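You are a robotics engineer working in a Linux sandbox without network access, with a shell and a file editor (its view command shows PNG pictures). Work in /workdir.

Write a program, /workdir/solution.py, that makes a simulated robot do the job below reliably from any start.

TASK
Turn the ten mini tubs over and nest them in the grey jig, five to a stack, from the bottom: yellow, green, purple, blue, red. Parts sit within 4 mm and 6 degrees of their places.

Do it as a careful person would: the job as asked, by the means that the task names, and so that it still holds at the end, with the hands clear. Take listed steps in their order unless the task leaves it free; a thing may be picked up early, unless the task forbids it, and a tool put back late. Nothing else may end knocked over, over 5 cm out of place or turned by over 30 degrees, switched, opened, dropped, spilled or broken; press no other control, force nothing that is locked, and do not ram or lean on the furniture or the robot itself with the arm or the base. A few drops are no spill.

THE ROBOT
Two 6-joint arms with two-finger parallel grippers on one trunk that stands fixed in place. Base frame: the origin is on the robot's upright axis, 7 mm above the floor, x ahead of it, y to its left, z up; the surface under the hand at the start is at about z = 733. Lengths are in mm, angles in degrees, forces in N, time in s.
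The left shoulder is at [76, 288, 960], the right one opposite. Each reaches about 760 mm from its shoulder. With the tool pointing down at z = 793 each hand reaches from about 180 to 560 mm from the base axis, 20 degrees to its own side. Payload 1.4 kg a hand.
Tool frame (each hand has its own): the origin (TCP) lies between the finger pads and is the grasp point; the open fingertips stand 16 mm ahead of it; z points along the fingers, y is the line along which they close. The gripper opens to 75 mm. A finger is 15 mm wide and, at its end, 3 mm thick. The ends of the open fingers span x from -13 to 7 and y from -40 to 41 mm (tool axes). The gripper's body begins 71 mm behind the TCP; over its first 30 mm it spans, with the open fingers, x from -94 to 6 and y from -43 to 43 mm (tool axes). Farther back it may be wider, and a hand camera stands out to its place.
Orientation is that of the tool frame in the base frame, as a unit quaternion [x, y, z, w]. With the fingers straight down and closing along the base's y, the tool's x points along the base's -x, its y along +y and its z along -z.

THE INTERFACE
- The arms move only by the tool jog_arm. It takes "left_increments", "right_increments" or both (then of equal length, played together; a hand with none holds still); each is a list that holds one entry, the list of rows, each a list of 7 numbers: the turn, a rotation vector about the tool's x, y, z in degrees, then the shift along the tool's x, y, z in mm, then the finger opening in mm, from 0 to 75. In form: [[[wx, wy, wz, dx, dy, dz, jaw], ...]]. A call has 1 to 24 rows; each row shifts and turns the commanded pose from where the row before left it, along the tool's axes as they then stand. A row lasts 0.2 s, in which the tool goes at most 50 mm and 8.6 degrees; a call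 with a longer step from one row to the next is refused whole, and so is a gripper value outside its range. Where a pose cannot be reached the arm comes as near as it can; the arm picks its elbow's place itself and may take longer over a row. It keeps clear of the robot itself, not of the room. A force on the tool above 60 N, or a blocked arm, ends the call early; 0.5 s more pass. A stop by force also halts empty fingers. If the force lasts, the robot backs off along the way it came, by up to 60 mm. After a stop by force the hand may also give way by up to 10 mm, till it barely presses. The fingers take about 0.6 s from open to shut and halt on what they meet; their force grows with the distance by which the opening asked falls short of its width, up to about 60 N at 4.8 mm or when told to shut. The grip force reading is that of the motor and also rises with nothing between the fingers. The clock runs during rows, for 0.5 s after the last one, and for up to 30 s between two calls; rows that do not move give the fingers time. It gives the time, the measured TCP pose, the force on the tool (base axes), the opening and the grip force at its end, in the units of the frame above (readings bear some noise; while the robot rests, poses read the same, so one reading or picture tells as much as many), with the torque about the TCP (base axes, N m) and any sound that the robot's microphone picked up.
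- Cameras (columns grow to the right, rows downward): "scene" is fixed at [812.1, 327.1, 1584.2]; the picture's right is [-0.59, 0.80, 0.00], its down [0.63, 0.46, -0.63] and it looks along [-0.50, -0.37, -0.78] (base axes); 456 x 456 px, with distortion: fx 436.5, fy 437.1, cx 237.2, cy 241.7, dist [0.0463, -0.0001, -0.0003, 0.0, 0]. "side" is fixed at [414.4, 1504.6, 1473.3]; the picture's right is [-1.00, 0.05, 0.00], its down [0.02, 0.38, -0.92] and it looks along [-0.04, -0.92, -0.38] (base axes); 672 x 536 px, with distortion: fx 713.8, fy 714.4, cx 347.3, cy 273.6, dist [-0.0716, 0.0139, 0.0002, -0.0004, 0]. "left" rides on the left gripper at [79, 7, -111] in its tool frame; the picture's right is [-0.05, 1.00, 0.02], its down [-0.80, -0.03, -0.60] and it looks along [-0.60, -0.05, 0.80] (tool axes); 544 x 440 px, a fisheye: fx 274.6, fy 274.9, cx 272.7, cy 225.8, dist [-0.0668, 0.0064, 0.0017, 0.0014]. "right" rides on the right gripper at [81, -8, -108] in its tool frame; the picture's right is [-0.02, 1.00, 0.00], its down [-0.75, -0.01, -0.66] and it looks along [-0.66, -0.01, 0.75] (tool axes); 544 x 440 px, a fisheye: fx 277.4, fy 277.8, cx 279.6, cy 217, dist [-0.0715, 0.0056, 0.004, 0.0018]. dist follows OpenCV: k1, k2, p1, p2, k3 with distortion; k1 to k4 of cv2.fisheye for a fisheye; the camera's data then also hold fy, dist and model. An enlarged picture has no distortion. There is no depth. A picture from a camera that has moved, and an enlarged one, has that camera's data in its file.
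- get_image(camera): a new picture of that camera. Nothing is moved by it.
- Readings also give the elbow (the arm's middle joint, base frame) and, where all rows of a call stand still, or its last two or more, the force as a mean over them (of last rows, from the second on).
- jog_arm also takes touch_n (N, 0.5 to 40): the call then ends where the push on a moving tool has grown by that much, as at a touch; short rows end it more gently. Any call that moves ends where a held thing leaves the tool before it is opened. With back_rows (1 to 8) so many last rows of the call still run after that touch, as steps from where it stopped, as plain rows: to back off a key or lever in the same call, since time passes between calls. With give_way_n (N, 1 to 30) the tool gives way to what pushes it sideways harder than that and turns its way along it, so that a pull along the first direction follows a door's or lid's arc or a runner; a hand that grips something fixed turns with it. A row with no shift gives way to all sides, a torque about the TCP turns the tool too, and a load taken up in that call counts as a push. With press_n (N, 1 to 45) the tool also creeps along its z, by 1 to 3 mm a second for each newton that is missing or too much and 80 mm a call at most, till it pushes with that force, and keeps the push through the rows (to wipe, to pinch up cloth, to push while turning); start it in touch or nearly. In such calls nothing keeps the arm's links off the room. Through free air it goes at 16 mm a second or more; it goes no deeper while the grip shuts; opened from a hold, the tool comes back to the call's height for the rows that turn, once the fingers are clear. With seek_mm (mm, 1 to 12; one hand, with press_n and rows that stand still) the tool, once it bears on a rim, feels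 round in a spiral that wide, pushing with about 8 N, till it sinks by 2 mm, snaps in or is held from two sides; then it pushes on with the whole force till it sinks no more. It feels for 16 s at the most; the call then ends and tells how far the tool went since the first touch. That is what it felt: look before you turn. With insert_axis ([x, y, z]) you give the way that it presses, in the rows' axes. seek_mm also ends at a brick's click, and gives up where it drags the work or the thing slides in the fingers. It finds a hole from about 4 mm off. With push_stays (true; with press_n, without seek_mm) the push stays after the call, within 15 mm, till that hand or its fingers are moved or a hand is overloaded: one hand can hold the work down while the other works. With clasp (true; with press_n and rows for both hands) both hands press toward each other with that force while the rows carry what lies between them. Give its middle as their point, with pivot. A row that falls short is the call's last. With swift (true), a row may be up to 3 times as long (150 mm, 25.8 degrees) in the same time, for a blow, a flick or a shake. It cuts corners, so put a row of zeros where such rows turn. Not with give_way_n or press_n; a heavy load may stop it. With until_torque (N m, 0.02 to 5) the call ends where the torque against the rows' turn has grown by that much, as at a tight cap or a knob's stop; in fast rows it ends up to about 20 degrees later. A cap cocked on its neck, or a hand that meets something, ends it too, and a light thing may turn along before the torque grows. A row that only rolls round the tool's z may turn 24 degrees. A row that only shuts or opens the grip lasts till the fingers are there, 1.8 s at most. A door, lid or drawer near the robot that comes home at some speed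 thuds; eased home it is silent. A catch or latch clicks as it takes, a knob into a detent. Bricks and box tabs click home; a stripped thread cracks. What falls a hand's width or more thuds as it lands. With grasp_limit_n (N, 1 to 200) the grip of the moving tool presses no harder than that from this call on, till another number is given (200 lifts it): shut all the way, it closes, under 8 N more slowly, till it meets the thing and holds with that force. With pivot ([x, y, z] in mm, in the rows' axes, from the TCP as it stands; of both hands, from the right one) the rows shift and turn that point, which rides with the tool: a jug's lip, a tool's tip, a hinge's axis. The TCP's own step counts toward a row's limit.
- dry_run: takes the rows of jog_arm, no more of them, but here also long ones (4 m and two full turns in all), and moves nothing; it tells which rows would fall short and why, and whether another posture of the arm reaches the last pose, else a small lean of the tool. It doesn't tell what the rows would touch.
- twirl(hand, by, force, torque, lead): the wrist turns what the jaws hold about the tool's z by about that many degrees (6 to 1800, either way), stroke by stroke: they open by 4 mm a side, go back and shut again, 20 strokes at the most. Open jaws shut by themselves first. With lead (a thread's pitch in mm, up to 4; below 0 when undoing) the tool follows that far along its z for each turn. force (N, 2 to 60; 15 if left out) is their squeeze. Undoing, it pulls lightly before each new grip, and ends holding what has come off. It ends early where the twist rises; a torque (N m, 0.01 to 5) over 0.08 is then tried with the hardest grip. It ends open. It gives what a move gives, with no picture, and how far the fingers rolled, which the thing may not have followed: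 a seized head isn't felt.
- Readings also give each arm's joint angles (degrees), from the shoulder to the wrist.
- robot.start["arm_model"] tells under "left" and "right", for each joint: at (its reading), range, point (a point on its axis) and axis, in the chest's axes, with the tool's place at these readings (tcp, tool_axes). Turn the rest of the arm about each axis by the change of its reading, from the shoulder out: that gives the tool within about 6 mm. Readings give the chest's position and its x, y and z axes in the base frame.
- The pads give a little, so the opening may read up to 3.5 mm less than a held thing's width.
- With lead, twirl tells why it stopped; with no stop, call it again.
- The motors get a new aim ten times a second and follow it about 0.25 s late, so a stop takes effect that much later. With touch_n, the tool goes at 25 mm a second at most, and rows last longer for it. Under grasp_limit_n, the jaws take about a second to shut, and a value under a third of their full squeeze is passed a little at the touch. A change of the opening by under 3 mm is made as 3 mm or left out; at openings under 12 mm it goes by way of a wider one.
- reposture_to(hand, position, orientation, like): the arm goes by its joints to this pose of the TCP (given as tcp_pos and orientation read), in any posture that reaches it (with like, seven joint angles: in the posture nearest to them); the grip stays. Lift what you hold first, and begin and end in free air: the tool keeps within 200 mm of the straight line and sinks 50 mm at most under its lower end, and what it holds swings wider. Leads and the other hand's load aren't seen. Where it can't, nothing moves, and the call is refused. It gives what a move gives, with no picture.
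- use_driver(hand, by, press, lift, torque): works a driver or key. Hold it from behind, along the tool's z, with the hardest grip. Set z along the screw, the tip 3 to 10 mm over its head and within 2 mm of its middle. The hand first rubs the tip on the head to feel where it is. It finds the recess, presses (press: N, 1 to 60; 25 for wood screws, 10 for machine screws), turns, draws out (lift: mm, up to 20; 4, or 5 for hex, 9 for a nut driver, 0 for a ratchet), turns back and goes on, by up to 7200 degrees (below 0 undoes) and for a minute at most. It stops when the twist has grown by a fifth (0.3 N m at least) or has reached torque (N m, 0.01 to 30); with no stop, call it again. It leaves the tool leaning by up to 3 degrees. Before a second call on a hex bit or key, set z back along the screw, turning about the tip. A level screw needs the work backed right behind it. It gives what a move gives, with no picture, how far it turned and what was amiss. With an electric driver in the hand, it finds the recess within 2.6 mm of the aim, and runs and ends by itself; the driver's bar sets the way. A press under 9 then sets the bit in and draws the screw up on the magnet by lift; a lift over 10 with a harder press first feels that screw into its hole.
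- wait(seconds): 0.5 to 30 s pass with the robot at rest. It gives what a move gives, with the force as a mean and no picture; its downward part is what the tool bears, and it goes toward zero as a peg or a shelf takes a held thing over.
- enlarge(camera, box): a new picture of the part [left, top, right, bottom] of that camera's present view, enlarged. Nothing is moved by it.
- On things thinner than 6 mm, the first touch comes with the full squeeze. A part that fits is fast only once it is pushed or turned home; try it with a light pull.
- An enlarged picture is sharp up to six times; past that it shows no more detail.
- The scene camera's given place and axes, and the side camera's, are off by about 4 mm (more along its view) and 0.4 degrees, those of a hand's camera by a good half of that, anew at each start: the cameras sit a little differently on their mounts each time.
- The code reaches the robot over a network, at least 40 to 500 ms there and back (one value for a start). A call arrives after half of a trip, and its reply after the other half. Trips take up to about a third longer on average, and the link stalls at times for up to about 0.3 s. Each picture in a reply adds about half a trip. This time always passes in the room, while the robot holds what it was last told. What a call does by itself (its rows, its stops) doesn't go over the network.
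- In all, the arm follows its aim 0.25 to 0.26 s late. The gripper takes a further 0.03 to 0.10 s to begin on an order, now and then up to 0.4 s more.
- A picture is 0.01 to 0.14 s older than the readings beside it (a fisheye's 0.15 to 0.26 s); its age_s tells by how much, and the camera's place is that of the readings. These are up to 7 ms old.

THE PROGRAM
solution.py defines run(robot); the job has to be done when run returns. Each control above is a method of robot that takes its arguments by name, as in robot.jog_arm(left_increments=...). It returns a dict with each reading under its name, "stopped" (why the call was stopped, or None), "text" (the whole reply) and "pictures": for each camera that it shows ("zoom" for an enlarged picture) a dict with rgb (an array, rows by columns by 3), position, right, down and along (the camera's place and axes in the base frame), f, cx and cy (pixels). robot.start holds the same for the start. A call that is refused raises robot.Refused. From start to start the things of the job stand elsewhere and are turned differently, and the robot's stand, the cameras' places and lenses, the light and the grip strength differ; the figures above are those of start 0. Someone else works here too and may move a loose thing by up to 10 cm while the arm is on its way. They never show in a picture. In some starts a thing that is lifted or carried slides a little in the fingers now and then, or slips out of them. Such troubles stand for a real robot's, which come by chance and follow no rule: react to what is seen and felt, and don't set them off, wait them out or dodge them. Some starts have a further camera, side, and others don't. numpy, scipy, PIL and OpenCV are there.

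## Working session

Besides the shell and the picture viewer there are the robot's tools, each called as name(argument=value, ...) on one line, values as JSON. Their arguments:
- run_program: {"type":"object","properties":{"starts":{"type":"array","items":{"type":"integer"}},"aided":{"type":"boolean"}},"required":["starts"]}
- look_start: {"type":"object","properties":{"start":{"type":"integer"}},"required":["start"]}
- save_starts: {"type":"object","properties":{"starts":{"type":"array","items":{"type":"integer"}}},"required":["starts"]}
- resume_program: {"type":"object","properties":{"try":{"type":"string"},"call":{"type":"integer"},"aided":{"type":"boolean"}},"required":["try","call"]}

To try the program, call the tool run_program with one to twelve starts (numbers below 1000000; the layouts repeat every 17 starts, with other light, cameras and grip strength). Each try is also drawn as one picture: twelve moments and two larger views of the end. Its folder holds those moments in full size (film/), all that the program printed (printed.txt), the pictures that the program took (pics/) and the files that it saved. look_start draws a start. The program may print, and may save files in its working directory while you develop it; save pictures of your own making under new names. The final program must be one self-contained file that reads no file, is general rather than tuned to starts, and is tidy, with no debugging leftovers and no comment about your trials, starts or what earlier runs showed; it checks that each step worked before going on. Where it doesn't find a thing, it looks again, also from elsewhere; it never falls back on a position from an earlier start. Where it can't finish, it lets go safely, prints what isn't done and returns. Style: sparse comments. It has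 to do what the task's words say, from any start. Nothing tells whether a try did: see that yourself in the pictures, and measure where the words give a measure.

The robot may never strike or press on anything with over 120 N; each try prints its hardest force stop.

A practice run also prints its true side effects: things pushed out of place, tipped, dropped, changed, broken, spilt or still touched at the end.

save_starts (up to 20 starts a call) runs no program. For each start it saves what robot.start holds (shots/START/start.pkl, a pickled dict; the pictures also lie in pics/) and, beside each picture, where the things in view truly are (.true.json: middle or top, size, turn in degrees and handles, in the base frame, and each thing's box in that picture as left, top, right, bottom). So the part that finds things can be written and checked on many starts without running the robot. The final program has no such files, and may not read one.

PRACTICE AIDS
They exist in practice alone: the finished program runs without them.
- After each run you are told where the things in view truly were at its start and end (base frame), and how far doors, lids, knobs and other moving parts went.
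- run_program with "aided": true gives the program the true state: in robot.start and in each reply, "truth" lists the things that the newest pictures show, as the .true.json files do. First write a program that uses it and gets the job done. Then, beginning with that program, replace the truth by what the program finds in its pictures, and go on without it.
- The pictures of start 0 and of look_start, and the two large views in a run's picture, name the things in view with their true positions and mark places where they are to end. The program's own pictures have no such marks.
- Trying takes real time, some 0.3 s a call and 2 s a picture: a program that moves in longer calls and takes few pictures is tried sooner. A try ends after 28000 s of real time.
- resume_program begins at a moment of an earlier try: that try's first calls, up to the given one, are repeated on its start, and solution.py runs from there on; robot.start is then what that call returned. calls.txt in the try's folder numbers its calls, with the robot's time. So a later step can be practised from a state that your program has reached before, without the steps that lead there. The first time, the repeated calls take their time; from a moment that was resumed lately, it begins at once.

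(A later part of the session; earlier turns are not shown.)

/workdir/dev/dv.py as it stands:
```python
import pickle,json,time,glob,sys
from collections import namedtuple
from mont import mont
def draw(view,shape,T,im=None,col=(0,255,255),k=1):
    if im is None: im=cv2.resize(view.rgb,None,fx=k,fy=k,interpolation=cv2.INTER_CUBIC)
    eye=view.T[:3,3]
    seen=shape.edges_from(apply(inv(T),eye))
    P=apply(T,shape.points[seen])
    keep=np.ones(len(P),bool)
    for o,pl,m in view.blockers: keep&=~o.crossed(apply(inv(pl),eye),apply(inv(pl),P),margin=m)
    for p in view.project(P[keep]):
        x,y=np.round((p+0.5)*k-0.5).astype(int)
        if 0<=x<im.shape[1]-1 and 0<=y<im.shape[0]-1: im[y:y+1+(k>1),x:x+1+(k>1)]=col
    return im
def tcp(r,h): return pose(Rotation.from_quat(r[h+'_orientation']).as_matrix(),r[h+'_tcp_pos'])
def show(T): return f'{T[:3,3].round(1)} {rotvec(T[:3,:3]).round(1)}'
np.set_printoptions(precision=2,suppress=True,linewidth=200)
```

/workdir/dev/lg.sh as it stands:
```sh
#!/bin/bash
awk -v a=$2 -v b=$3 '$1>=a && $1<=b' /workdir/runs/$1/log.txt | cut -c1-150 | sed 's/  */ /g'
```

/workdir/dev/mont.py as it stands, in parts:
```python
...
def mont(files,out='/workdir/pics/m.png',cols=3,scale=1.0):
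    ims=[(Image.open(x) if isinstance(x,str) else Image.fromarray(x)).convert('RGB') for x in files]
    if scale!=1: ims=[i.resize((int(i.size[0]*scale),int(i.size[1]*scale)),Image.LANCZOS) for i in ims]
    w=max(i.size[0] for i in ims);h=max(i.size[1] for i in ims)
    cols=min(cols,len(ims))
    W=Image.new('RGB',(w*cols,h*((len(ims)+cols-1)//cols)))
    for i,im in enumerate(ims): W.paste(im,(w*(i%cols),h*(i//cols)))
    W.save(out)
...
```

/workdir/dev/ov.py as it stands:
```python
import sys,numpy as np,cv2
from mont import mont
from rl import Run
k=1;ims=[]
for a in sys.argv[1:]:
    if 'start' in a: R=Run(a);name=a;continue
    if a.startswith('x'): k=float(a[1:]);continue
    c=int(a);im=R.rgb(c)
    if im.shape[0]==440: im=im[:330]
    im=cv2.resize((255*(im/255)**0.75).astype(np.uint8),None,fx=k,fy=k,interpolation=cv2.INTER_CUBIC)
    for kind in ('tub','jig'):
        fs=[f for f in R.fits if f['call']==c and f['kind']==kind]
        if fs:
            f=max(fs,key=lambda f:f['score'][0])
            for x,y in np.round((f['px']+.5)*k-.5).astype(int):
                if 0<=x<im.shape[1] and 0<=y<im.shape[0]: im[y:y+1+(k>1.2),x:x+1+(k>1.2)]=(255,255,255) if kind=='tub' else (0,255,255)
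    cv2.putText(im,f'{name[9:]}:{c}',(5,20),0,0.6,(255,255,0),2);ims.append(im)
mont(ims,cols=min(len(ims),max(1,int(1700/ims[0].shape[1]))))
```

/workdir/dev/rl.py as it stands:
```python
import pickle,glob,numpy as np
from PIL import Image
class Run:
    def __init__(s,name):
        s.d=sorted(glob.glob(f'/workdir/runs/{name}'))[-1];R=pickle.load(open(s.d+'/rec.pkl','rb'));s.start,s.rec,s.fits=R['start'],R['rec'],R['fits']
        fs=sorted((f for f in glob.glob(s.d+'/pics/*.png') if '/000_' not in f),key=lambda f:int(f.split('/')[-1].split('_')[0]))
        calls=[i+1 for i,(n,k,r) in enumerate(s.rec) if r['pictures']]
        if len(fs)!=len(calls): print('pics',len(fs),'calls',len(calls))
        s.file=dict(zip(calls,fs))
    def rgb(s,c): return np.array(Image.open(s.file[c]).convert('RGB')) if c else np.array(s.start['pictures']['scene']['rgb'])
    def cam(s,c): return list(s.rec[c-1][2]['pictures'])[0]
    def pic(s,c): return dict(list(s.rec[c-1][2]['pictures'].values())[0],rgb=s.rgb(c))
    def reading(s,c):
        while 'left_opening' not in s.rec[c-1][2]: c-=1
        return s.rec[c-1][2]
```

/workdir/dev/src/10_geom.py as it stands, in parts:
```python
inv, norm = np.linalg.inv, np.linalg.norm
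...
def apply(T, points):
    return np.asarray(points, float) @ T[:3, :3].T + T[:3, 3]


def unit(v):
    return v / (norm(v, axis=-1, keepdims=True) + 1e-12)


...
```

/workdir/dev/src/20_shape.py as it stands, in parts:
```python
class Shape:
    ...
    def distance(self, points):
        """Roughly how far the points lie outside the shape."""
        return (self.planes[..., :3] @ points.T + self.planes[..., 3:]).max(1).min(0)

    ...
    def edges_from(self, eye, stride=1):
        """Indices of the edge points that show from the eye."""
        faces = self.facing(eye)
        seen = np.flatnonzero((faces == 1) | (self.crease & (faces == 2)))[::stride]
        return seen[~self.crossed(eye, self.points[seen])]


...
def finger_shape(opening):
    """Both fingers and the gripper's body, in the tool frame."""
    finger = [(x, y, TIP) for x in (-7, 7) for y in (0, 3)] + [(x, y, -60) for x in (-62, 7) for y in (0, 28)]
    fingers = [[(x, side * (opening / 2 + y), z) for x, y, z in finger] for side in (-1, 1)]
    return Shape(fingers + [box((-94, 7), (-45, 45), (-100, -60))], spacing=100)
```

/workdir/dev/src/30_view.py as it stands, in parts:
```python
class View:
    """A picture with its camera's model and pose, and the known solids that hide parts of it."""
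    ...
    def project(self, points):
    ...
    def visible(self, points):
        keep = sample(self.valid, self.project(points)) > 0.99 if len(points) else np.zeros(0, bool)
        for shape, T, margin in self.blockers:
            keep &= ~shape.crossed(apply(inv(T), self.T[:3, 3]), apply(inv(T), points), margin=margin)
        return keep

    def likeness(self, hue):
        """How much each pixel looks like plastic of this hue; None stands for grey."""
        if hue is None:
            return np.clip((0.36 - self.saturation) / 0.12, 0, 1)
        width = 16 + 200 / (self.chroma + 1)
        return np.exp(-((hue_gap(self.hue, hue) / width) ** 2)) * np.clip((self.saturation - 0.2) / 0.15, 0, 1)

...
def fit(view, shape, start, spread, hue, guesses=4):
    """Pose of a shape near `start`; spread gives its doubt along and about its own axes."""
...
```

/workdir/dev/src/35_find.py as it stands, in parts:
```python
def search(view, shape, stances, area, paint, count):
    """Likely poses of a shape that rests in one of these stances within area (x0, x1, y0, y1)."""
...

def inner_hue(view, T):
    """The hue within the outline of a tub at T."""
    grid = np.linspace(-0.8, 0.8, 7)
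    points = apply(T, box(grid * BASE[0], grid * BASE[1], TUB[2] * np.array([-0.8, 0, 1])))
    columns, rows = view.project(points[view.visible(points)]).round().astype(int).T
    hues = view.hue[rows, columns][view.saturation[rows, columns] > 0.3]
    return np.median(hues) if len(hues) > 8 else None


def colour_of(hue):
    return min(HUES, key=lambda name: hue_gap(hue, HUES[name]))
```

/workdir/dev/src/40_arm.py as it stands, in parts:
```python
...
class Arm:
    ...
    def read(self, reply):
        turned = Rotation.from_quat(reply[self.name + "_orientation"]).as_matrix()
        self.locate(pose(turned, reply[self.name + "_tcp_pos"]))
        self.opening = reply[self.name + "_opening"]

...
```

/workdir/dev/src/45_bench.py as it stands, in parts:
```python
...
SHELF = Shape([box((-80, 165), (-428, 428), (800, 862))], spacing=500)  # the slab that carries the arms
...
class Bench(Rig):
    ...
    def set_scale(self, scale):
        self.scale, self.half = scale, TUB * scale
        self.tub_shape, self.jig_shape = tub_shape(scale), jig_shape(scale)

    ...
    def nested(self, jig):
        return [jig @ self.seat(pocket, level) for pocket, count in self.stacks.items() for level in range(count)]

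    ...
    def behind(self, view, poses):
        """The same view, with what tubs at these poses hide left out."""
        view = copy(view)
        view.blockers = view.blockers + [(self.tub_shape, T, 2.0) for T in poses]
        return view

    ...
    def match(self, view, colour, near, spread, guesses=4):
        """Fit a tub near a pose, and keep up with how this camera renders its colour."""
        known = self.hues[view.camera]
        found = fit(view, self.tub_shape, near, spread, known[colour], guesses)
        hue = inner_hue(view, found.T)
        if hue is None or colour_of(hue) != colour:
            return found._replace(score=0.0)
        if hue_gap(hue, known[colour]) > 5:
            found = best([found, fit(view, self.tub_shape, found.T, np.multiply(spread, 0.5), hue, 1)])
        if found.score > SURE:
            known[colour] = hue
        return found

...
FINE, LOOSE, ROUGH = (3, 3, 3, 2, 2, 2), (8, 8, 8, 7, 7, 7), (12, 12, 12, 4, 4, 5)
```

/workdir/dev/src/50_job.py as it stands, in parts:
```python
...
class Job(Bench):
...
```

```bash
cd /workdir/dev && cat > st1.py <<'E'
import glob,pickle,numpy as np,sys,collections
D=collections.defaultdict(list)
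for d in sorted(sum((glob.glob(f'/workdir/runs/{r}_*') for r in sys.argv[1:]),[])):
    try: F=pickle.load(open(d+'/rec.pkl','rb'))['fits']
    except Exception: continue
    G=collections.defaultdict(list)
    for f in F:
        if f['who'] not in('best','align'): G[f['call'],f['who'],f['kind']].append(f)
    for (c,w,k),fs in G.items():
        f=max(fs,key=lambda f:f['score'][0]);D[w,k].append((*f['score'],d.split('/')[-1],c))
for k,v in D.items():
    a=np.array([x[:3] for x in v]);print(k,len(v),'score',np.percentile(a[:,0],[0,5,25,50]).round(2),'edges',np.percentile(a[:,1],[0,5,25,50]).round(2),'cover',np.percentile(a[:,2],[0,5,50]).round(2))
    print('    low:',[(round(x[0],2),round(x[1],2),x[3].replace('start',''),x[4]) for x in sorted(v,key=lambda x:x[1])[:4]])
E
python3 st1.py 010 011 016 | sed 's/np.float64//g'
```

```text
('pick', 'tub') 69 score [0.   0.42 0.55 0.58] edges [0.01 0.67 0.75 0.78] cover [0.81 0.88 1.  ]
    low: [((0.01), (0.01), '011_7', 219), ((0.0), (0.02), '011_7', 214), ((0.48), (0.62), '010_1', 11), ((0.55), (0.67), '010_1', 47)]
('hand_over', 'tub') 164 score [0.01 0.3  0.4  0.47] edges [0.05 0.57 0.62 0.67] cover [0.59 0.62 0.88]
    low: [((0.01), (0.05), '011_7', 236), ((0.02), (0.1), '011_7', 223), ((0.02), (0.13), '011_7', 231), ((0.02), (0.16), '011_7', 229)]
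('place', 'tub') 121 score [0.07 0.24 0.37 0.44] edges [0.22 0.5  0.59 0.63] cover [0.6  0.61 0.65]
    low: [((0.09), (0.22), '011_7', 246), ((0.08), (0.23), '011_7', 242), ((0.1), (0.24), '011_7', 238), ((0.27), (0.48), '010_1', 80)]
('place', 'jig') 121 score [0.42 0.49 0.53 0.56] edges [0.56 0.63 0.69 0.72] cover [0.25 0.36 0.48]
    low: [((0.44), (0.56), '011_4', 143), ((0.48), (0.61), '010_1', 110), ((0.48), (0.62), '010_1', 227), ((0.42), (0.62), '011_7', 316)]
('approach', 'tub') 47 score [0.1  0.37 0.5  0.62] edges [0.3  0.61 0.7  0.76] cover [0.82 0.87 1.  ]
    low: [((0.1), (0.3), '016_3', 185), ((0.16), (0.33), '016_14', 69), ((0.36), (0.6), '016_14', 118), ((0.37), (0.64), '016_14', 41)]
('take', 'tub') 121 score [0.26 0.29 0.42 0.55] edges [0.56 0.6  0.71 0.75] cover [0.6  0.65 0.9 ]
    low: [((0.43), (0.56), '016_14', 169), ((0.31), (0.56), '016_14', 25), ((0.29), (0.59), '016_2', 177), ((0.41), (0.59), '016_0', 23)]
('see_load', 'tub') 75 score [0.24 0.35 0.42 0.51] edges [0.63 0.66 0.7  0.72] cover [0.64 0.65 0.68]
    low: [((0.35), (0.63), '016_14', 164), ((0.5), (0.63), '016_0', 75), ((0.43), (0.65), '016_5', 154), ((0.33), (0.66), '016_0', 68)]
('offset', 'jig') 43 score [0.51 0.52 0.54 0.55] edges [0.66 0.66 0.68 0.7 ] cover [0.38 0.4  0.56]
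    low: [((0.53), (0.66), '016_14', 144), ((0.51), (0.66), '016_5', 91), ((0.53), (0.66), '016_14', 147), ((0.53), (0.67), '016_0', 73)]
```

```bash
cd /workdir/dev && cat load.py mont.py; cat > t17.py <<'E'
exec(open('load.py').read())
from rl import Run
ims=[]
for n,c in (('016_start2',20),('016_start3',25),('016_start8',24)):
    R=Run(n);v=View(R.cam(c),{'pictures':{R.cam(c):R.pic(c)}})
    f=max((f for f in R.fits if f['call']==c),key=lambda f:f['score'][0]);print(f['hue'],f['score'])
    ims+=[v.rgb,np.dstack([v.likeness(f['hue'])*255]*3).astype(np.uint8),cv2.applyColorMap(np.clip((v.hue-60)*2,0,255).astype(np.uint8),cv2.COLORMAP_JET)[...,::-1].copy()]
mont(ims,cols=3)
E
python3 t17.py
```

```text
import glob
for f in sorted(glob.glob('/workdir/dev/src/*.py')): exec(compile(open(f).read(),f,'exec'))
exec(open('/workdir/dev/dv.py').read())
import sys
from PIL import Image
def mont(files,out='/workdir/pics/m.png',cols=3,scale=1.0):
    ims=[(Image.open(x) if isinstance(x,str) else Image.fromarray(x)).convert('RGB') for x in files]
    if scale!=1: ims=[i.resize((int(i.size[0]*scale),int(i.size[1]*scale)),Image.LANCZOS) for i in ims]
    w=max(i.size[0] for i in ims);h=max(i.size[1] for i in ims)
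    cols=min(cols,len(ims))
    W=Image.new('RGB',(w*cols,h*((len(ims)+cols-1)//cols)))
    for i,im in enumerate(ims): W.paste(im,(w*(i%cols),h*(i//cols)))
    W.save(out)
if __name__=='__main__':
    mont(sys.argv[3:],cols=int(sys.argv[1]),scale=float(sys.argv[2]))
97.563 (np.float64(0.2936243631412093), np.float64(0.6235366211420232), np.float64(0.8644445943131093))
94.607315 (np.float64(0.3021558393101464), np.float64(0.7674668310883029), np.float64(0.8769568992932577))
106.487854 (np.float64(0.29412438498023125), np.float64(0.7405932392280379), np.float64(0.8649613265448344))
```

View /workdir/pics/m.png

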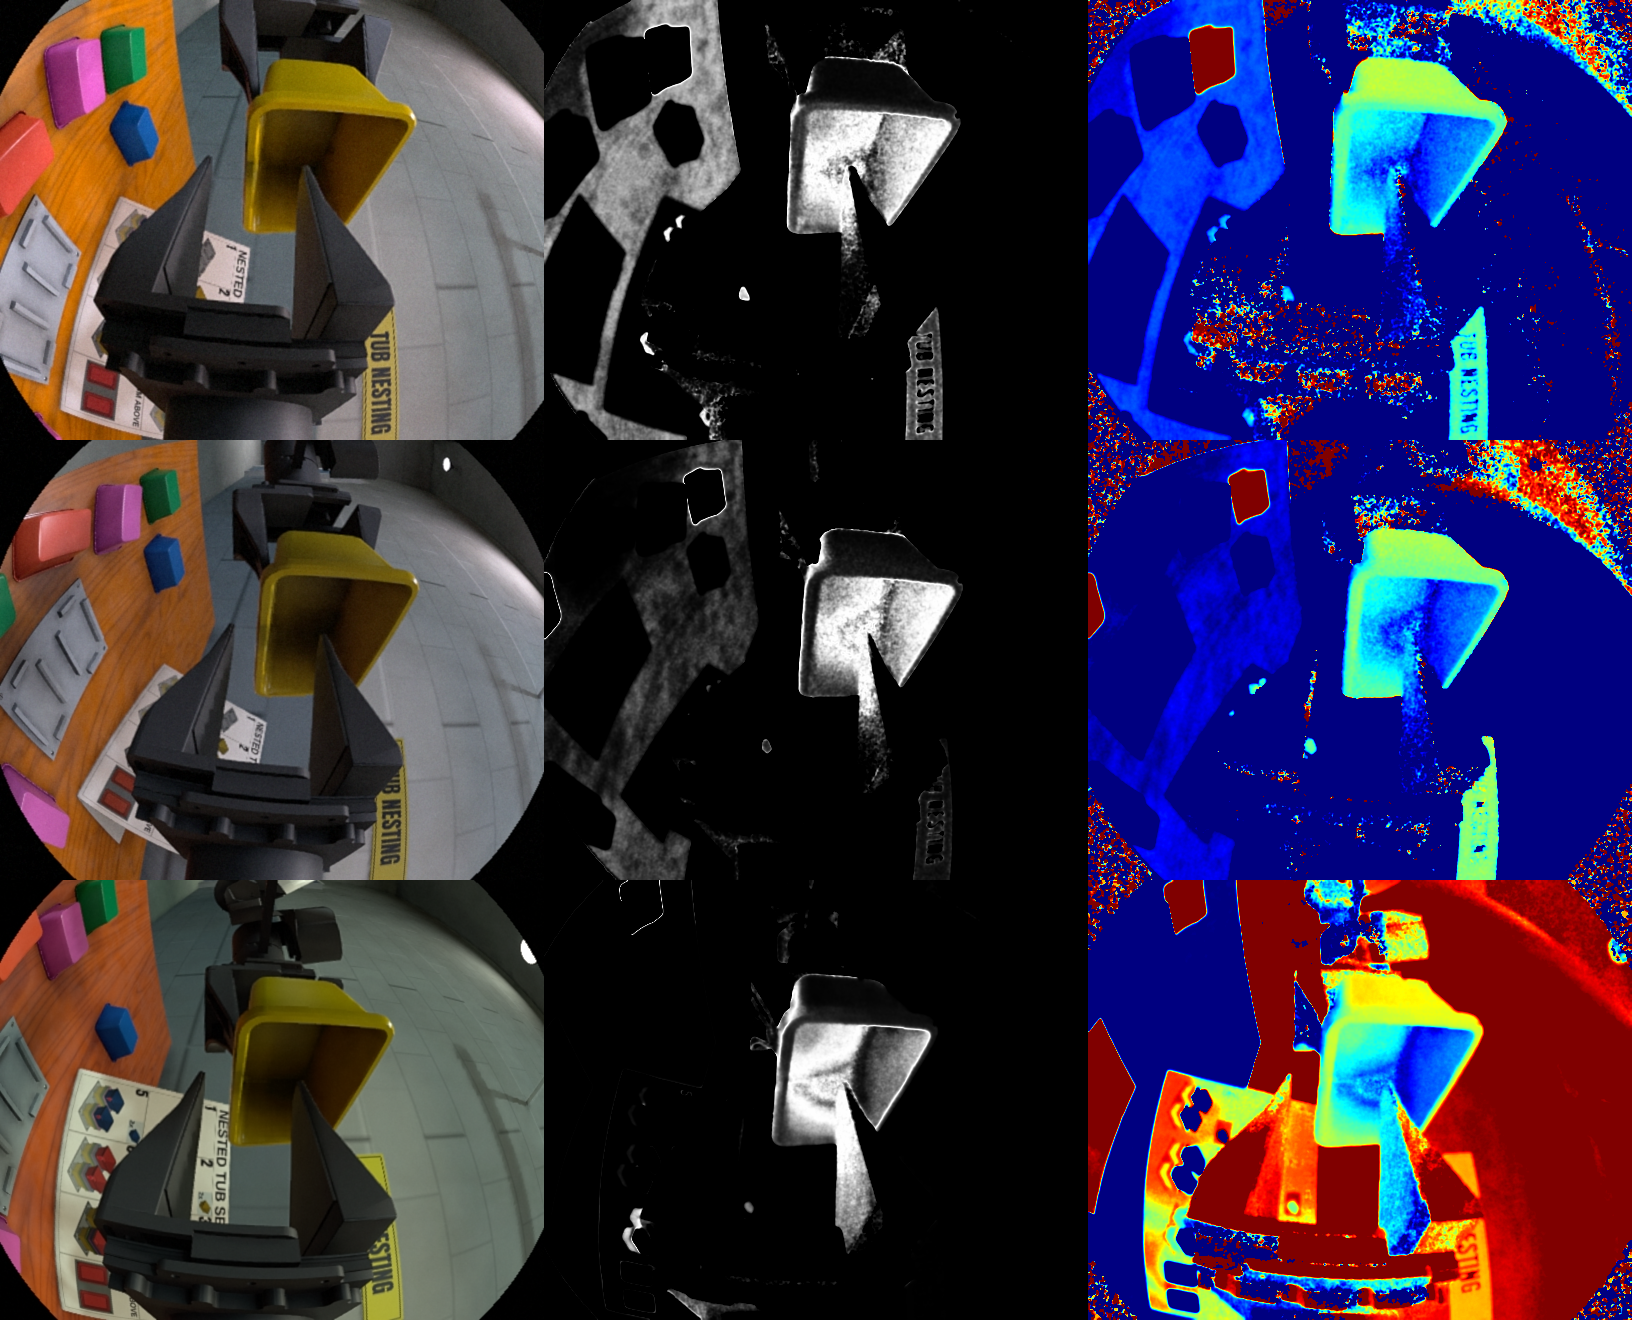

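```bash
cd /workdir/dev && python3 - <<'E'
import re
p='src/35_find.py';s=open(p).read()
a=s.index('def inner_hue');b=s.index('def colour_of')
s=s[:a]+'''def inner_hue(view, shape, T):
    """The hue just within the edges of a shape at T."""
    points = apply(T, shape.points[shape.edges_from(apply(inv(T), view.T[:3, 3]))])
    pixels = view.project(points[view.visible(points)])
    columns, rows = (pixels + 3 * unit(view.project(T[:3, 3]) - pixels)).round().astype(int).T
    hues = view.hue[rows, columns][view.saturation[rows, columns] > 0.3]
    return np.median(hues) if len(hues) > 8 else None


'''+s[b:]
open(p,'w').write(s)
p='src/45_bench.py';s=open(p).read()
s=s.replace("inner_hue(view, found.T)","inner_hue(view, self.tub_shape, found.T)")
open(p,'w').write(s)
E
cat t14.py t16.py dv.py | head -120; python3 ov.py 016_start5 304 174 102 x1.5
```

```text
exec(open('load.py').read())
from rl import Run
for name,scale in (('010_start1',1.033),('011_start4',.969),('011_start6',1.064),('011_start7',1.038)):
    R=Run(name)
    class Rb: start=R.start
    j=Job(Rb);j.set_scale(scale);print(name)
    for i,f in enumerate([f for f in R.fits if f['kind']=='jig'][:20]):
        if i%5<2: continue
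        v=View(R.pic(f['call']));arm=j.arms[R.cam(f['call'])=='right']
        t=[g for g in R.fits if g['call']==f['call'] and g['kind']=='tub'][0]
        level=i//10
        v.blockers=[(finger_shape(R.reading(f['call'])[arm.name+'_opening']),v.T@inv(arm.mount),2.)]
        if level: v.blockers.append((j.tub_shape,f['T']@j.seat(arm.side,0),2.))
        hue=inner_hue(v,j.tub_shape,t['T'])[0]
        F=fit(v,j.tub_shape,t['T'],[3,3,3,3,3,3],hue)
        v.blockers.append((j.tub_shape,F.T,2.))
        if i>4:v.blockers.append((j.tub_shape,f['T']@j.seat(-arm.side,0),2.))
        J=fit(v,j.jig_shape,f['T'],[3,3,3,2,2,2],None)
        print('  ',i,arm.name,round(F.score,2),round(J.score,2),show(inv(J.T@j.seat(arm.side,level)@turn(z=180))@F.T),'<<' if i%5==4 else '')
from t15 import *
import t15
for name in sys.argv[1:]:
    R,j=replay(name);o=[]
    t15.note=lambda *a:o.append(' '.join(str(x) for x in ([a[1][0],round(a[2],2),a[4][0]] if a[0]=='   ' else [show(x) if getattr(x,'shape',0)==(4,4) else (round(x,3) if isinstance(x,float) else x) for x in a])))
    t=time.time();j.survey();print(name,round(time.time()-t),' | '.join(o))
import pickle,json,time,glob,sys
from collections import namedtuple
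from mont import mont
def draw(view,shape,T,im=None,col=(0,255,255),k=1):
    if im is None: im=cv2.resize(view.rgb,None,fx=k,fy=k,interpolation=cv2.INTER_CUBIC)
    eye=view.T[:3,3]
    seen=shape.edges_from(apply(inv(T),eye))
    P=apply(T,shape.points[seen])
    keep=np.ones(len(P),bool)
    for o,pl,m in view.blockers: keep&=~o.crossed(apply(inv(pl),eye),apply(inv(pl),P),margin=m)
    for p in view.project(P[keep]):
        x,y=np.round((p+0.5)*k-0.5).astype(int)
        if 0<=x<im.shape[1]-1 and 0<=y<im.shape[0]-1: im[y:y+1+(k>1),x:x+1+(k>1)]=col
    return im
def tcp(r,h): return pose(Rotation.from_quat(r[h+'_orientation']).as_matrix(),r[h+'_tcp_pos'])
def show(T): return f'{T[:3,3].round(1)} {rotvec(T[:3,:3]).round(1)}'
np.set_printoptions(precision=2,suppress=True,linewidth=200)
```

View /workdir/pics/m.png

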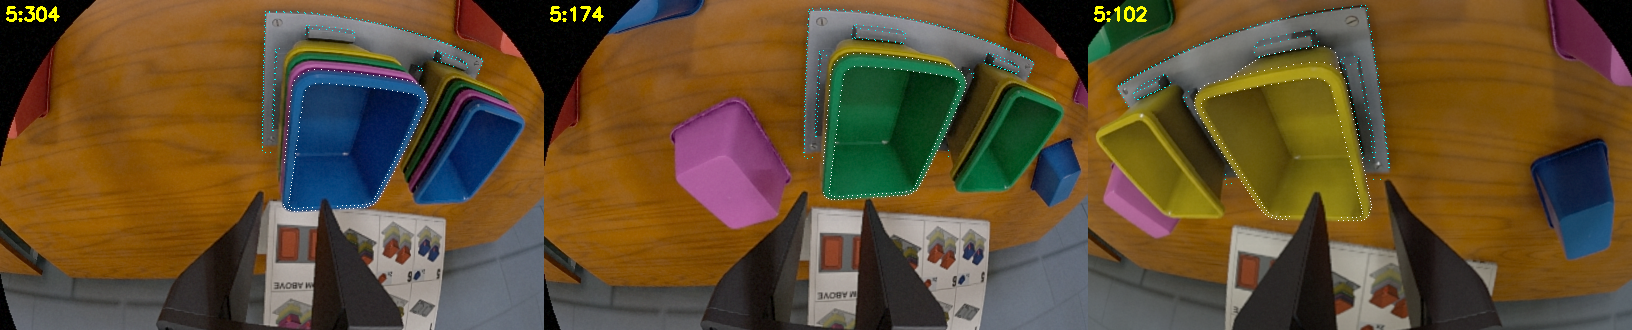

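```bash
cd /workdir/dev && cat > t18.py <<'E'
exec(open('load.py').read())
from rl import Run
import re
def note(*a):pass
ims=[]
for name in sys.argv[1:]:
    R=Run(name);L=open(R.d+'/log.txt').read()
    class Rb: start=R.start
    j=Job(Rb);j.set_scale(float(re.search(r'scale ([\d.]+)',L)[1]));print(name,j.scale)
    for c,level in re.findall(r'(\d+) t\d+ RESULT (\d)',L):
        c,level=int(c),int(level);cam=R.cam(c);v=View(cam,{'pictures':{cam:R.pic(c)}});arm=j.arms[cam=='right']
        v.blockers=[(finger_shape(R.reading(c)[cam+'_opening']),v.T@inv(arm.mount),2.)]
        t=[g for g in R.fits if g['call']==c and g['kind']=='tub'][0];J=[g for g in R.fits if g['call']==c and g['kind']=='jig'][-1]['T']
        seat=t['start'];pocket=int(np.sign((inv(J)@seat)[1,3]))
        vb=j.behind(v,j.nested(J));hue=inner_hue(vb,j.tub_shape,t['T'])
        out=[]
        for sp in ((4,4,4,4,3,2),(1.5,1.5,1.5,.7,.7,.7)):
            F=fit(vb,j.tub_shape,seat,sp,hue,6);out.append(f'{F.score:.2f} {F.edges:.2f} {show(inv(seat)@F.T)}')
            if c in (174,304): ims.append(draw(vb,j.tub_shape,F.T,k=4,col=(255,255,255))[100:900,1050:1800])
        print(c,level,cam,' || '.join(out));j.stacks[pocket]+=1
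if ims: mont(ims,cols=2)
E
python3 t18.py 016_start5 016_start0
```

```text
016_start5 1.072
62 0 right 0.62 0.73 [ 1.5 -0.4  0.5] [0.2 0.2 0.5] || 0.62 0.73 [ 1.5 -0.5  0.4] [0.1 0.2 0.4]
102 0 left 0.64 0.75 [ 0.8  0.9 -2. ] [ 0.2 -3.2 -0.6] || 0.58 0.74 [ 0.6  0.8 -2. ] [ 0.1 -2.9 -0.5]
141 1 left 0.59 0.72 [-0.3  0.7 -2.6] [ 0.5 -2.5 -0.5] || 0.56 0.72 [-0.5  0.6 -2.5] [ 0.2 -2.1 -0.4]
174 1 right 0.62 0.75 [-0.3 -0.  -3.2] [-0.3 -2.9  0.5] || 0.57 0.74 [-0.5 -0.  -3.2] [-0.2 -2.6  0.5]
205 2 left 0.65 0.76 [ 2.1 -0.5  2.6] [-0.1 -0.2 -0.4] || 0.62 0.74 [ 1.7 -0.3  2.2] [ 0.1  0.  -0.3]
238 2 right 0.64 0.75 [-2.2 -1.4 -2. ] [-0.4 -3.1  0. ] || 0.59 0.74 [-2.4 -1.2 -1.7] [-0.1 -2.7 -0. ]
273 3 left 0.60 0.72 [1.3 1.6 1.6] [-0.2 -0.7 -0.1] || 0.59 0.72 [1.1 1.8 1.3] [-0.1 -0.5 -0.1]
304 3 right 0.64 0.79 [-4.6 -2.3 -3.7] [ 0.2 -5.1  0.1] || 0.44 0.58 [ 0.5 -1.9 -3.4] [ 0.9 -1.  -0.8]
016_start0 1.001
42 0 right 0.58 0.68 [0.9 1.  0.6] [0.4 0.1 0.2] || 0.57 0.68 [0.8 0.9 0.4] [0.2 0.1 0.2]
78 0 left 0.62 0.72 [ 0.2 -1.2 -0. ] [ 0.1  0.1 -0. ] || 0.62 0.72 [ 0.2 -1.2 -0. ] [ 0.1  0.1 -0. ]
```

View /workdir/pics/m.png

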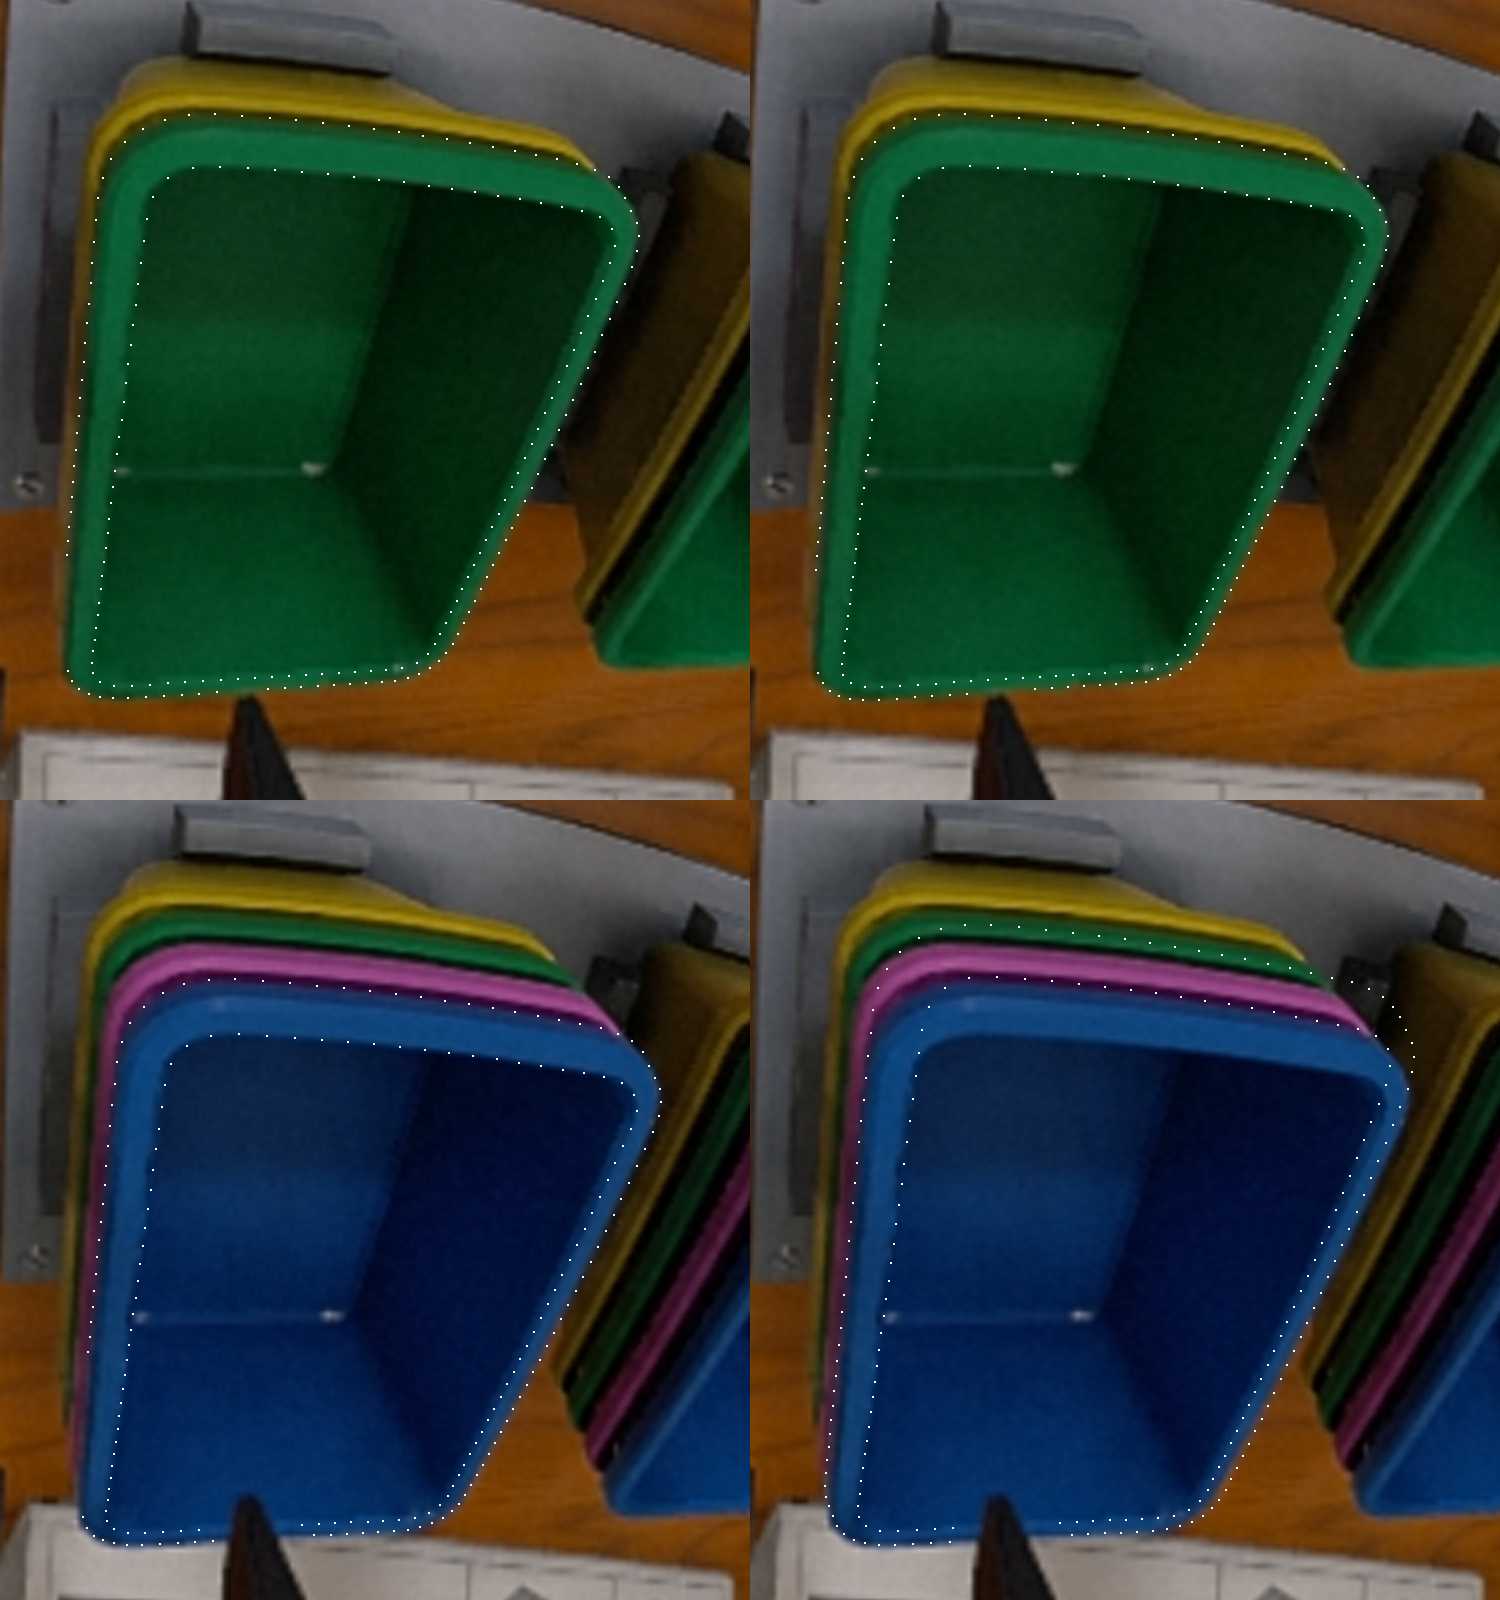

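```bash
cd /workdir/dev && cat > t19.py <<'E'
exec(open('load.py').read())
from rl import Run
import re
def note(*a):pass
ims=[]
for name in sys.argv[1:]:
    R=Run(name);L=open(R.d+'/log.txt').read()
    class Rb: start=R.start
    j=Job(Rb);j.set_scale(float(re.search(r'scale ([\d.]+)',L)[1]));print(name,j.scale)
    for c,level in re.findall(r'(\d+) t\d+ RESULT (\d)',L):
        c,level=int(c),int(level);cam=R.cam(c);v=View(cam,{'pictures':{cam:R.pic(c)}});arm=j.arms[cam=='right']
        v.blockers=[(finger_shape(R.reading(c)[cam+'_opening']),v.T@inv(arm.mount),2.)]
        t=[g for g in R.fits if g['call']==c and g['kind']=='tub'][0];Js=[g for g in R.fits if g['call']==c and g['kind']=='jig'];J=Js[-1]['T']
        seat=t['start'];pocket=int(np.sign((inv(J)@seat)[1,3]))
        vb=j.behind(v,j.nested(J)+[t['T']])
        out=[];H=t['T']@inv(seat)@J
        for st,sp in ((Js[0]['start'],FINE),(Js[0]['start'],(6,6,6,4,4,3)),(H,FINE)):
            F=fit(vb,j.jig_shape,st,sp,None,8);out.append(f'{F.score:.2f} {F.edges:.2f} {show(inv(H)@F.T)}')
            if c in (304,): ims.append(draw(vb,j.jig_shape,F.T,k=3,col=(0,255,255))[0:600,720:1520])
        print(c,level,cam,show(inv(H)@Js[0]['start']),'\n    ',' || '.join(out));j.stacks[pocket]+=1
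if ims: mont(ims[::2],cols=2)
E
python3 t19.py 016_start5 016_start0
```

```text
016_start5 1.072
62 0 right [-3.   3.1  0.3] [ 0.   0.1 -0.5] 
     0.52 0.67 [ 2.1 -0.2 -0.3] [ 0.2  0.2 -0.5] || 0.52 0.67 [ 2.1 -0.2 -0.3] [ 0.2  0.2 -0.5] || 0.52 0.67 [ 2.1 -0.2 -0.3] [ 0.2  0.2 -0.5]
102 0 left [ 2.4 -1.1  2.5] [ 0.2 -2.5  0.6] 
     0.51 0.67 [3.3 0.7 0.3] [ 0.1 -2.1  0.7] || 0.51 0.67 [3.3 0.6 0.1] [ 0.1 -2.   0.6] || 0.51 0.67 [ 3.3  0.6 -0. ] [ 0.1 -1.8  0.6]
141 1 left [2.1 0.6 2.6] [ 0.5 -2.2  0.5] 
     0.56 0.72 [2.1 1.  2.1] [ 0.5 -2.5  0.5] || 0.56 0.72 [2.1 1.  2. ] [ 0.5 -2.5  0.5] || 0.56 0.71 [ 2.2  0.7 -1.1] [ 0.2 -0.2  0.4]
174 1 right [0.7 2.4 3.8] [ 0.1 -2.4 -0.3] 
     0.55 0.71 [ 2.6  0.2 -0.8] [ 0.2 -0.5 -0.3] || 0.56 0.71 [ 2.5  0.2 -1.3] [ 0.   0.1 -0.3] || 0.56 0.71 [ 2.5  0.2 -1.3] [-0.   0.2 -0.3]
205 2 left [ 2.4 -0.7  0.5] [ 0.4 -2.1  0.4] 
     0.57 0.74 [ 2.8 -0.6 -2.3] [-0.1 -0.3  0.4] || 0.58 0.74 [ 2.8 -0.6 -2.5] [-0.1 -0.2  0.4] || 0.57 0.74 [ 2.7 -0.6 -2.4] [-0.  -0.1  0.4]
238 2 right [-0.6  0.2  0.7] [-0.3 -2.9 -0.1] 
     0.60 0.76 [ 0.9 -1.7  0.9] [-0.4 -2.8 -0. ] || 0.60 0.76 [ 0.9 -1.7  0.6] [-0.4 -2.8 -0. ] || 0.60 0.76 [ 1.  -1.4 -2.2] [-0.1 -0.5  0.1]
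273 3 left [ 2.1  1.1 -1.5] [-0.1 -0.5  0.1] 
     0.57 0.73 [ 2.3  1.4 -1.5] [-0.1 -0.6  0.1] || 0.57 0.73 [ 2.4  1.4 -1.5] [-0.1 -0.6  0.1] || 0.57 0.73 [ 2.3  1.4 -1.4] [-0.1 -0.5  0.1]
304 3 right [-0.3 -0.7  3. ] [-0.4 -3.8 -0.1] 
     0.59 0.73 [ 1.4 -2.   3.2] [ 0.1 -4.7 -0.1] || 0.59 0.73 [ 1.4 -2.   3.8] [ 0.2 -5.3 -0.1] || 0.58 0.73 [ 1.6 -1.9  0.9] [ 0.3 -2.9 -0. ]
016_start0 1.001
42 0 right [0.6 1.7 0.4] [-0.  -0.1 -0.1] 
     0.55 0.68 [ 1.   1.1 -0.1] [ 0.4  0.1 -0.2] || 0.55 0.68 [ 1.   1.1 -0.1] [ 0.4  0.1 -0.2] || 0.55 0.68 [ 1.   1.1 -0.1] [ 0.4  0.1 -0.2]
78 0 left [-1.1 -0.3 -0.5] [ 0.2 -0.8 -0.2] 
     0.52 0.65 [ 0.1 -1.1 -0.1] [0.1 0.1 0. ] || 0.52 0.65 [ 0.2 -1.2 -0.1] [0.1 0.1 0. ] || 0.52 0.65 [ 0.1 -1.1 -0.1] [0.1 0.1 0. ]
```

View /workdir/pics/m.png

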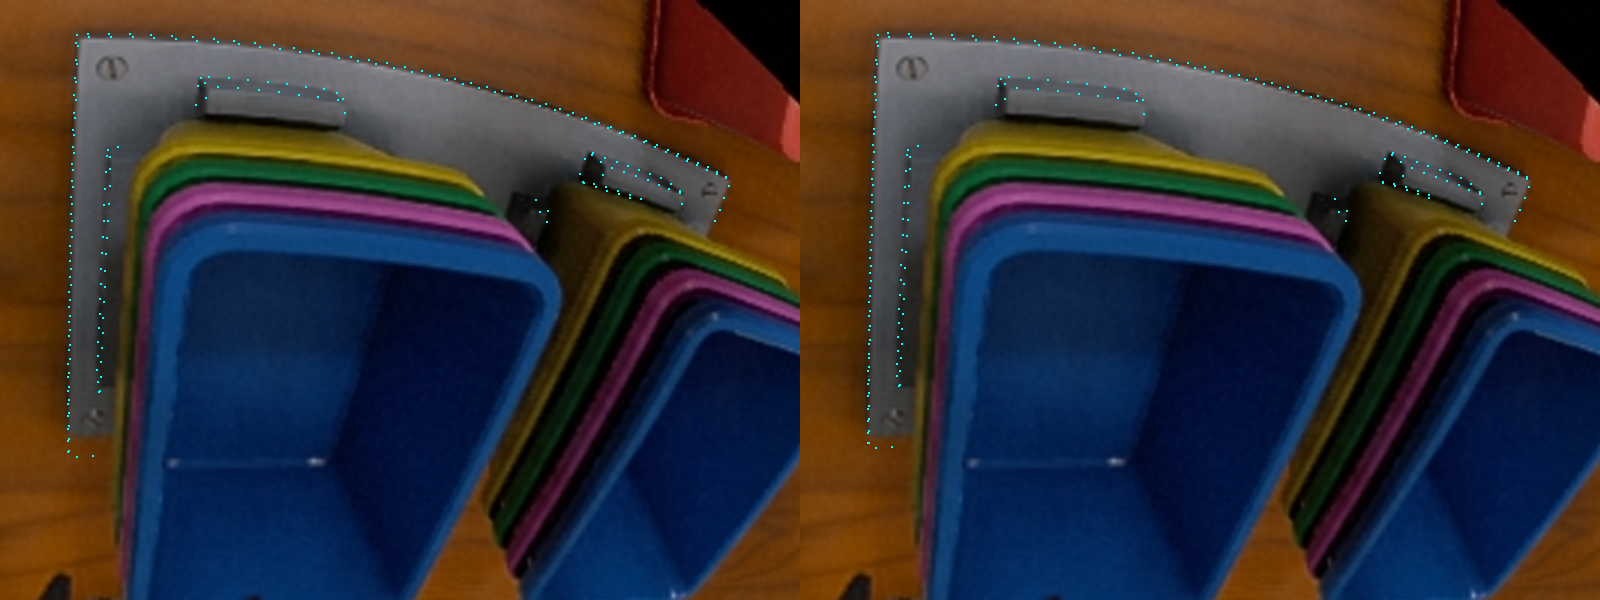

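```bash
cd /workdir/dev && cat > t20.py <<'E'
exec(open('load.py').read())
from rl import Run
import re
for name in sys.argv[1:]:
    R=Run(name)
    class Rb: start=R.start
    j=Job(Rb)
    for i,(n,k,r) in enumerate(R.rec):
        if "robot's body" in r['text']:
            h=re.search(r'(left|right) hand out',r['text'])[1];arm=j.arms[h=='right'];T=tcp(r,h);cam=apply(T,arm.mount[:3,3])
            print(name,i+1,h,show(T),'cam',cam,SHELF.distance(cam[None]),'q',np.array(r[h+'_joint angles']),'elbow',r[h+'_elbow']); 
            if i<100: print('    ',[l for l in r['text'].split('\n') if 'body' in l][0][:400])
E
python3 t20.py 016_start0 016_start14; ./lg.sh 016_start0 5 5 | grep TAKEN; ./lg.sh 016_start0 78 92; python3 ov.py 016_start0 80 108 87
```

```text
016_start0 82 right [ 210.5 -150.3  852.8] [-123.4  123.8   11.9] cam [ 221.95 -247.78  945.01] [83.01] q [ 46.9  -3.5   0.  137.2  41.1  82.4 -42.6] elbow [62.9, -297.0, 1224.0]
     right hand out of reach, approached as far as the arm can: row 3 (row 3: the arm would meet the robot's body; short by 7.0 mm and 0.0 degrees)
016_start0 96 right [ 210.6 -149.9  860. ] [-124.5  124.5   12.5] cam [ 224.45 -246.15  953.17] [91.17] q [ 46.6  -2.8   0.  134.8  44.4  81.9 -43.1] elbow [65.0, -295.1, 1224.1]
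     right hand out of reach, approached as far as the arm can: row 3 (row 3: the arm would meet the robot's body; short by 14.0 mm and 1.0 degrees)
016_start0 110 right [ 208.2 -159.   853.4] [-118.2  119.4   21.3] cam [ 219.46 -269.55  929.49] [67.49] q [ 40.3 -10.7   0.  143.3  37.7  74.9 -47.8] elbow [38.1, -318.8, 1219.0]
016_start0 124 right [ 207.8 -158.7  851.9] [-118.3  119.    21.4] cam [ 219.47 -269.44  927.65] [65.65] q [ 40.3 -10.6   0.  143.6  37.2  74.7 -48. ] elbow [38.1, -317.9, 1220.1]
016_start0 137 right [ 212.1 -151.6  851.8] [-120.9  125.8   10.2] cam [ 218.43 -248.44  945.18] [83.18] q [ 47.   -3.4   0.  137.4  40.5  83.7 -40.4] elbow [63.0, -297.0, 1223.9]
016_start0 151 right [ 210.8 -149.5  857.8] [-124.6  125.    12.4] cam [ 224.7  -245.25  951.48] [89.48] q [ 46.7  -2.2   0.  134.8  44.   82.1 -42.9] elbow [67.1, -292.9, 1224.0]
016_start0 165 right [ 210.3 -148.9  847.9] [-124.1  123.2   14. ] cam [ 224.58 -247.56  938.46] [76.46] q [ 46.2  -2.2   0.  137.3  40.3  80.9 -43.9] elbow [67.0, -293.0, 1224.2]
016_start14 87 left [307.8 215.  804.9] [ 12.9 130.   83.1] cam [189.15 155.52 826.25] [24.15] q [ 48.1  48.8   0.  108.5  64.5 151.6  62.3] elbow [205.9, 137.0, 1134.1]
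     left hand out of reach, approached as far as the arm can: row 1 (row 1: the arm would meet the robot's body; short by 11.0 mm and 2.0 degrees)
016_start14 107 left [312.4 197.5 810.9] [ 13.7 132.8  80.1] cam [193.95 140.06 838.15] [28.95] q [ 49.   47.3   0.  105.6  65.1 149.   59.2] elbow [200.0, 138.1, 1139.0]
 5 t5 yellow 0.945 [474.0 130.9 762.1][-12.5 179.3 0.4] TAKEN
 5 t5 yellow 0.595 [430.5 -402.0 764.3][-177.1 31.5 -0.6] TAKEN
 5 t5 green 0.861 [329.2 321.3 756.9][4.4 -178.7 1.2] TAKEN
 5 t5 green 0.769 [213.2 -145.5 762.4][125.7 -126.6 -0.7] TAKEN
 5 t5 purple 1.069 [283.7 144.3 763.3][-5.8 -179.0 1.7] TAKEN
 5 t5 purple 1.002 [456.8 -269.7 766.7][175.5 -38.0 1.8] TAKEN
 5 t5 blue 0.851 [227.9 -298.9 759.6][176.4 -31.0 -0.7] TAKEN
 5 t5 blue 0.8 [510.7 255.3 762.7][2.6 178.8 1.2] TAKEN
 5 t5 red 1.06 [257.2 -1.3 761.3][-113.4 139.5 0.6] TAKEN
 5 t5 red 0.721 [214.0 -420.0 762.2][-176.7 33.6 1.0] TAKEN
 78 t178 fit place jig 0.516 0.648 0.504 [1.2 -0.8 0.4][-0.1 0.9 0.3]
 78 t178 fit place jig 0.516 0.647 0.509 [0.0 -0.0 0.0][-0.0 0.0 0.0]
 78 t178 fit place tub 0.619 0.724 0.904 [0.2 -1.2 -0.0][0.1 0.1 -0.0]
 78 t178 RESULT 0 [0.2 -1.2 -0.0][0.1 0.1 -0.0]
 78 t178 ===== green
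 78 t178 plan right 39.57 [2.8 0.0 -21.8][0.0 -10.0 0.0]
 81 t187 fit approach tub 0.466 0.731 1 [-4.1 3.3 12.1][0.3 -1.5 -1.0]
 82 t189 !! jog_arm ["right hand out of reach, approached as far as the arm can: row 3 (row 3: the arm would meet the robot's body; short by 7.0 mm an
 84 t191 TROUBLE a move fell short
 87 t196 ===== green
 92 t204 fit align jig 0.558 0.69 0.497 [-2.7 -2.4 0.7][-0.2 0.1 -0.2]
 92 t204 fit align jig 0.571 0.715 0.545 [-0.1 0.0 0.3][0.0 0.0 -0.0]
 92 t204 skew left [4.4 3.1 -8.9][-0.8 1.4 3.4]
 92 t204 fit align jig 0.48 0.63 0.468 [-1.3 -0.7 0.3][0.2 1.1 0.1]
 92 t204 fit align jig 0.488 0.639 0.456 [0.0 -0.0 0.1][-0.3 0.4 -0.0]
 92 t204 skew right [1.6 -6.5 -19.4][-2.8 -1.0 0.3]
 92 t204 green 0.672 [324.3 321.1 749.3][4.0 -176.9 1.5] TAKEN
 92 t204 green 0.582 [212.2 -146.3 761.4][124.8 -124.8 -1.7] TAKEN
 92 t204 plan right 32.34 [2.8 0.0 -21.8][0.0 -10.0 0.0]Traceback (most recent call last):
  File "/workdir/dev/ov.py", line 8, in <module>
    c=int(a);im=R.rgb(c)
                ~~~~~^^^
  File "/workdir/dev/rl.py", line 10, in rgb
    def rgb(s,c): return np.array(Image.open(s.file[c]).convert('RGB')) if c else np.array(s.start['pictures']['scene']['rgb'])
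                                             ~~~~~~^^^
KeyError: 80
```

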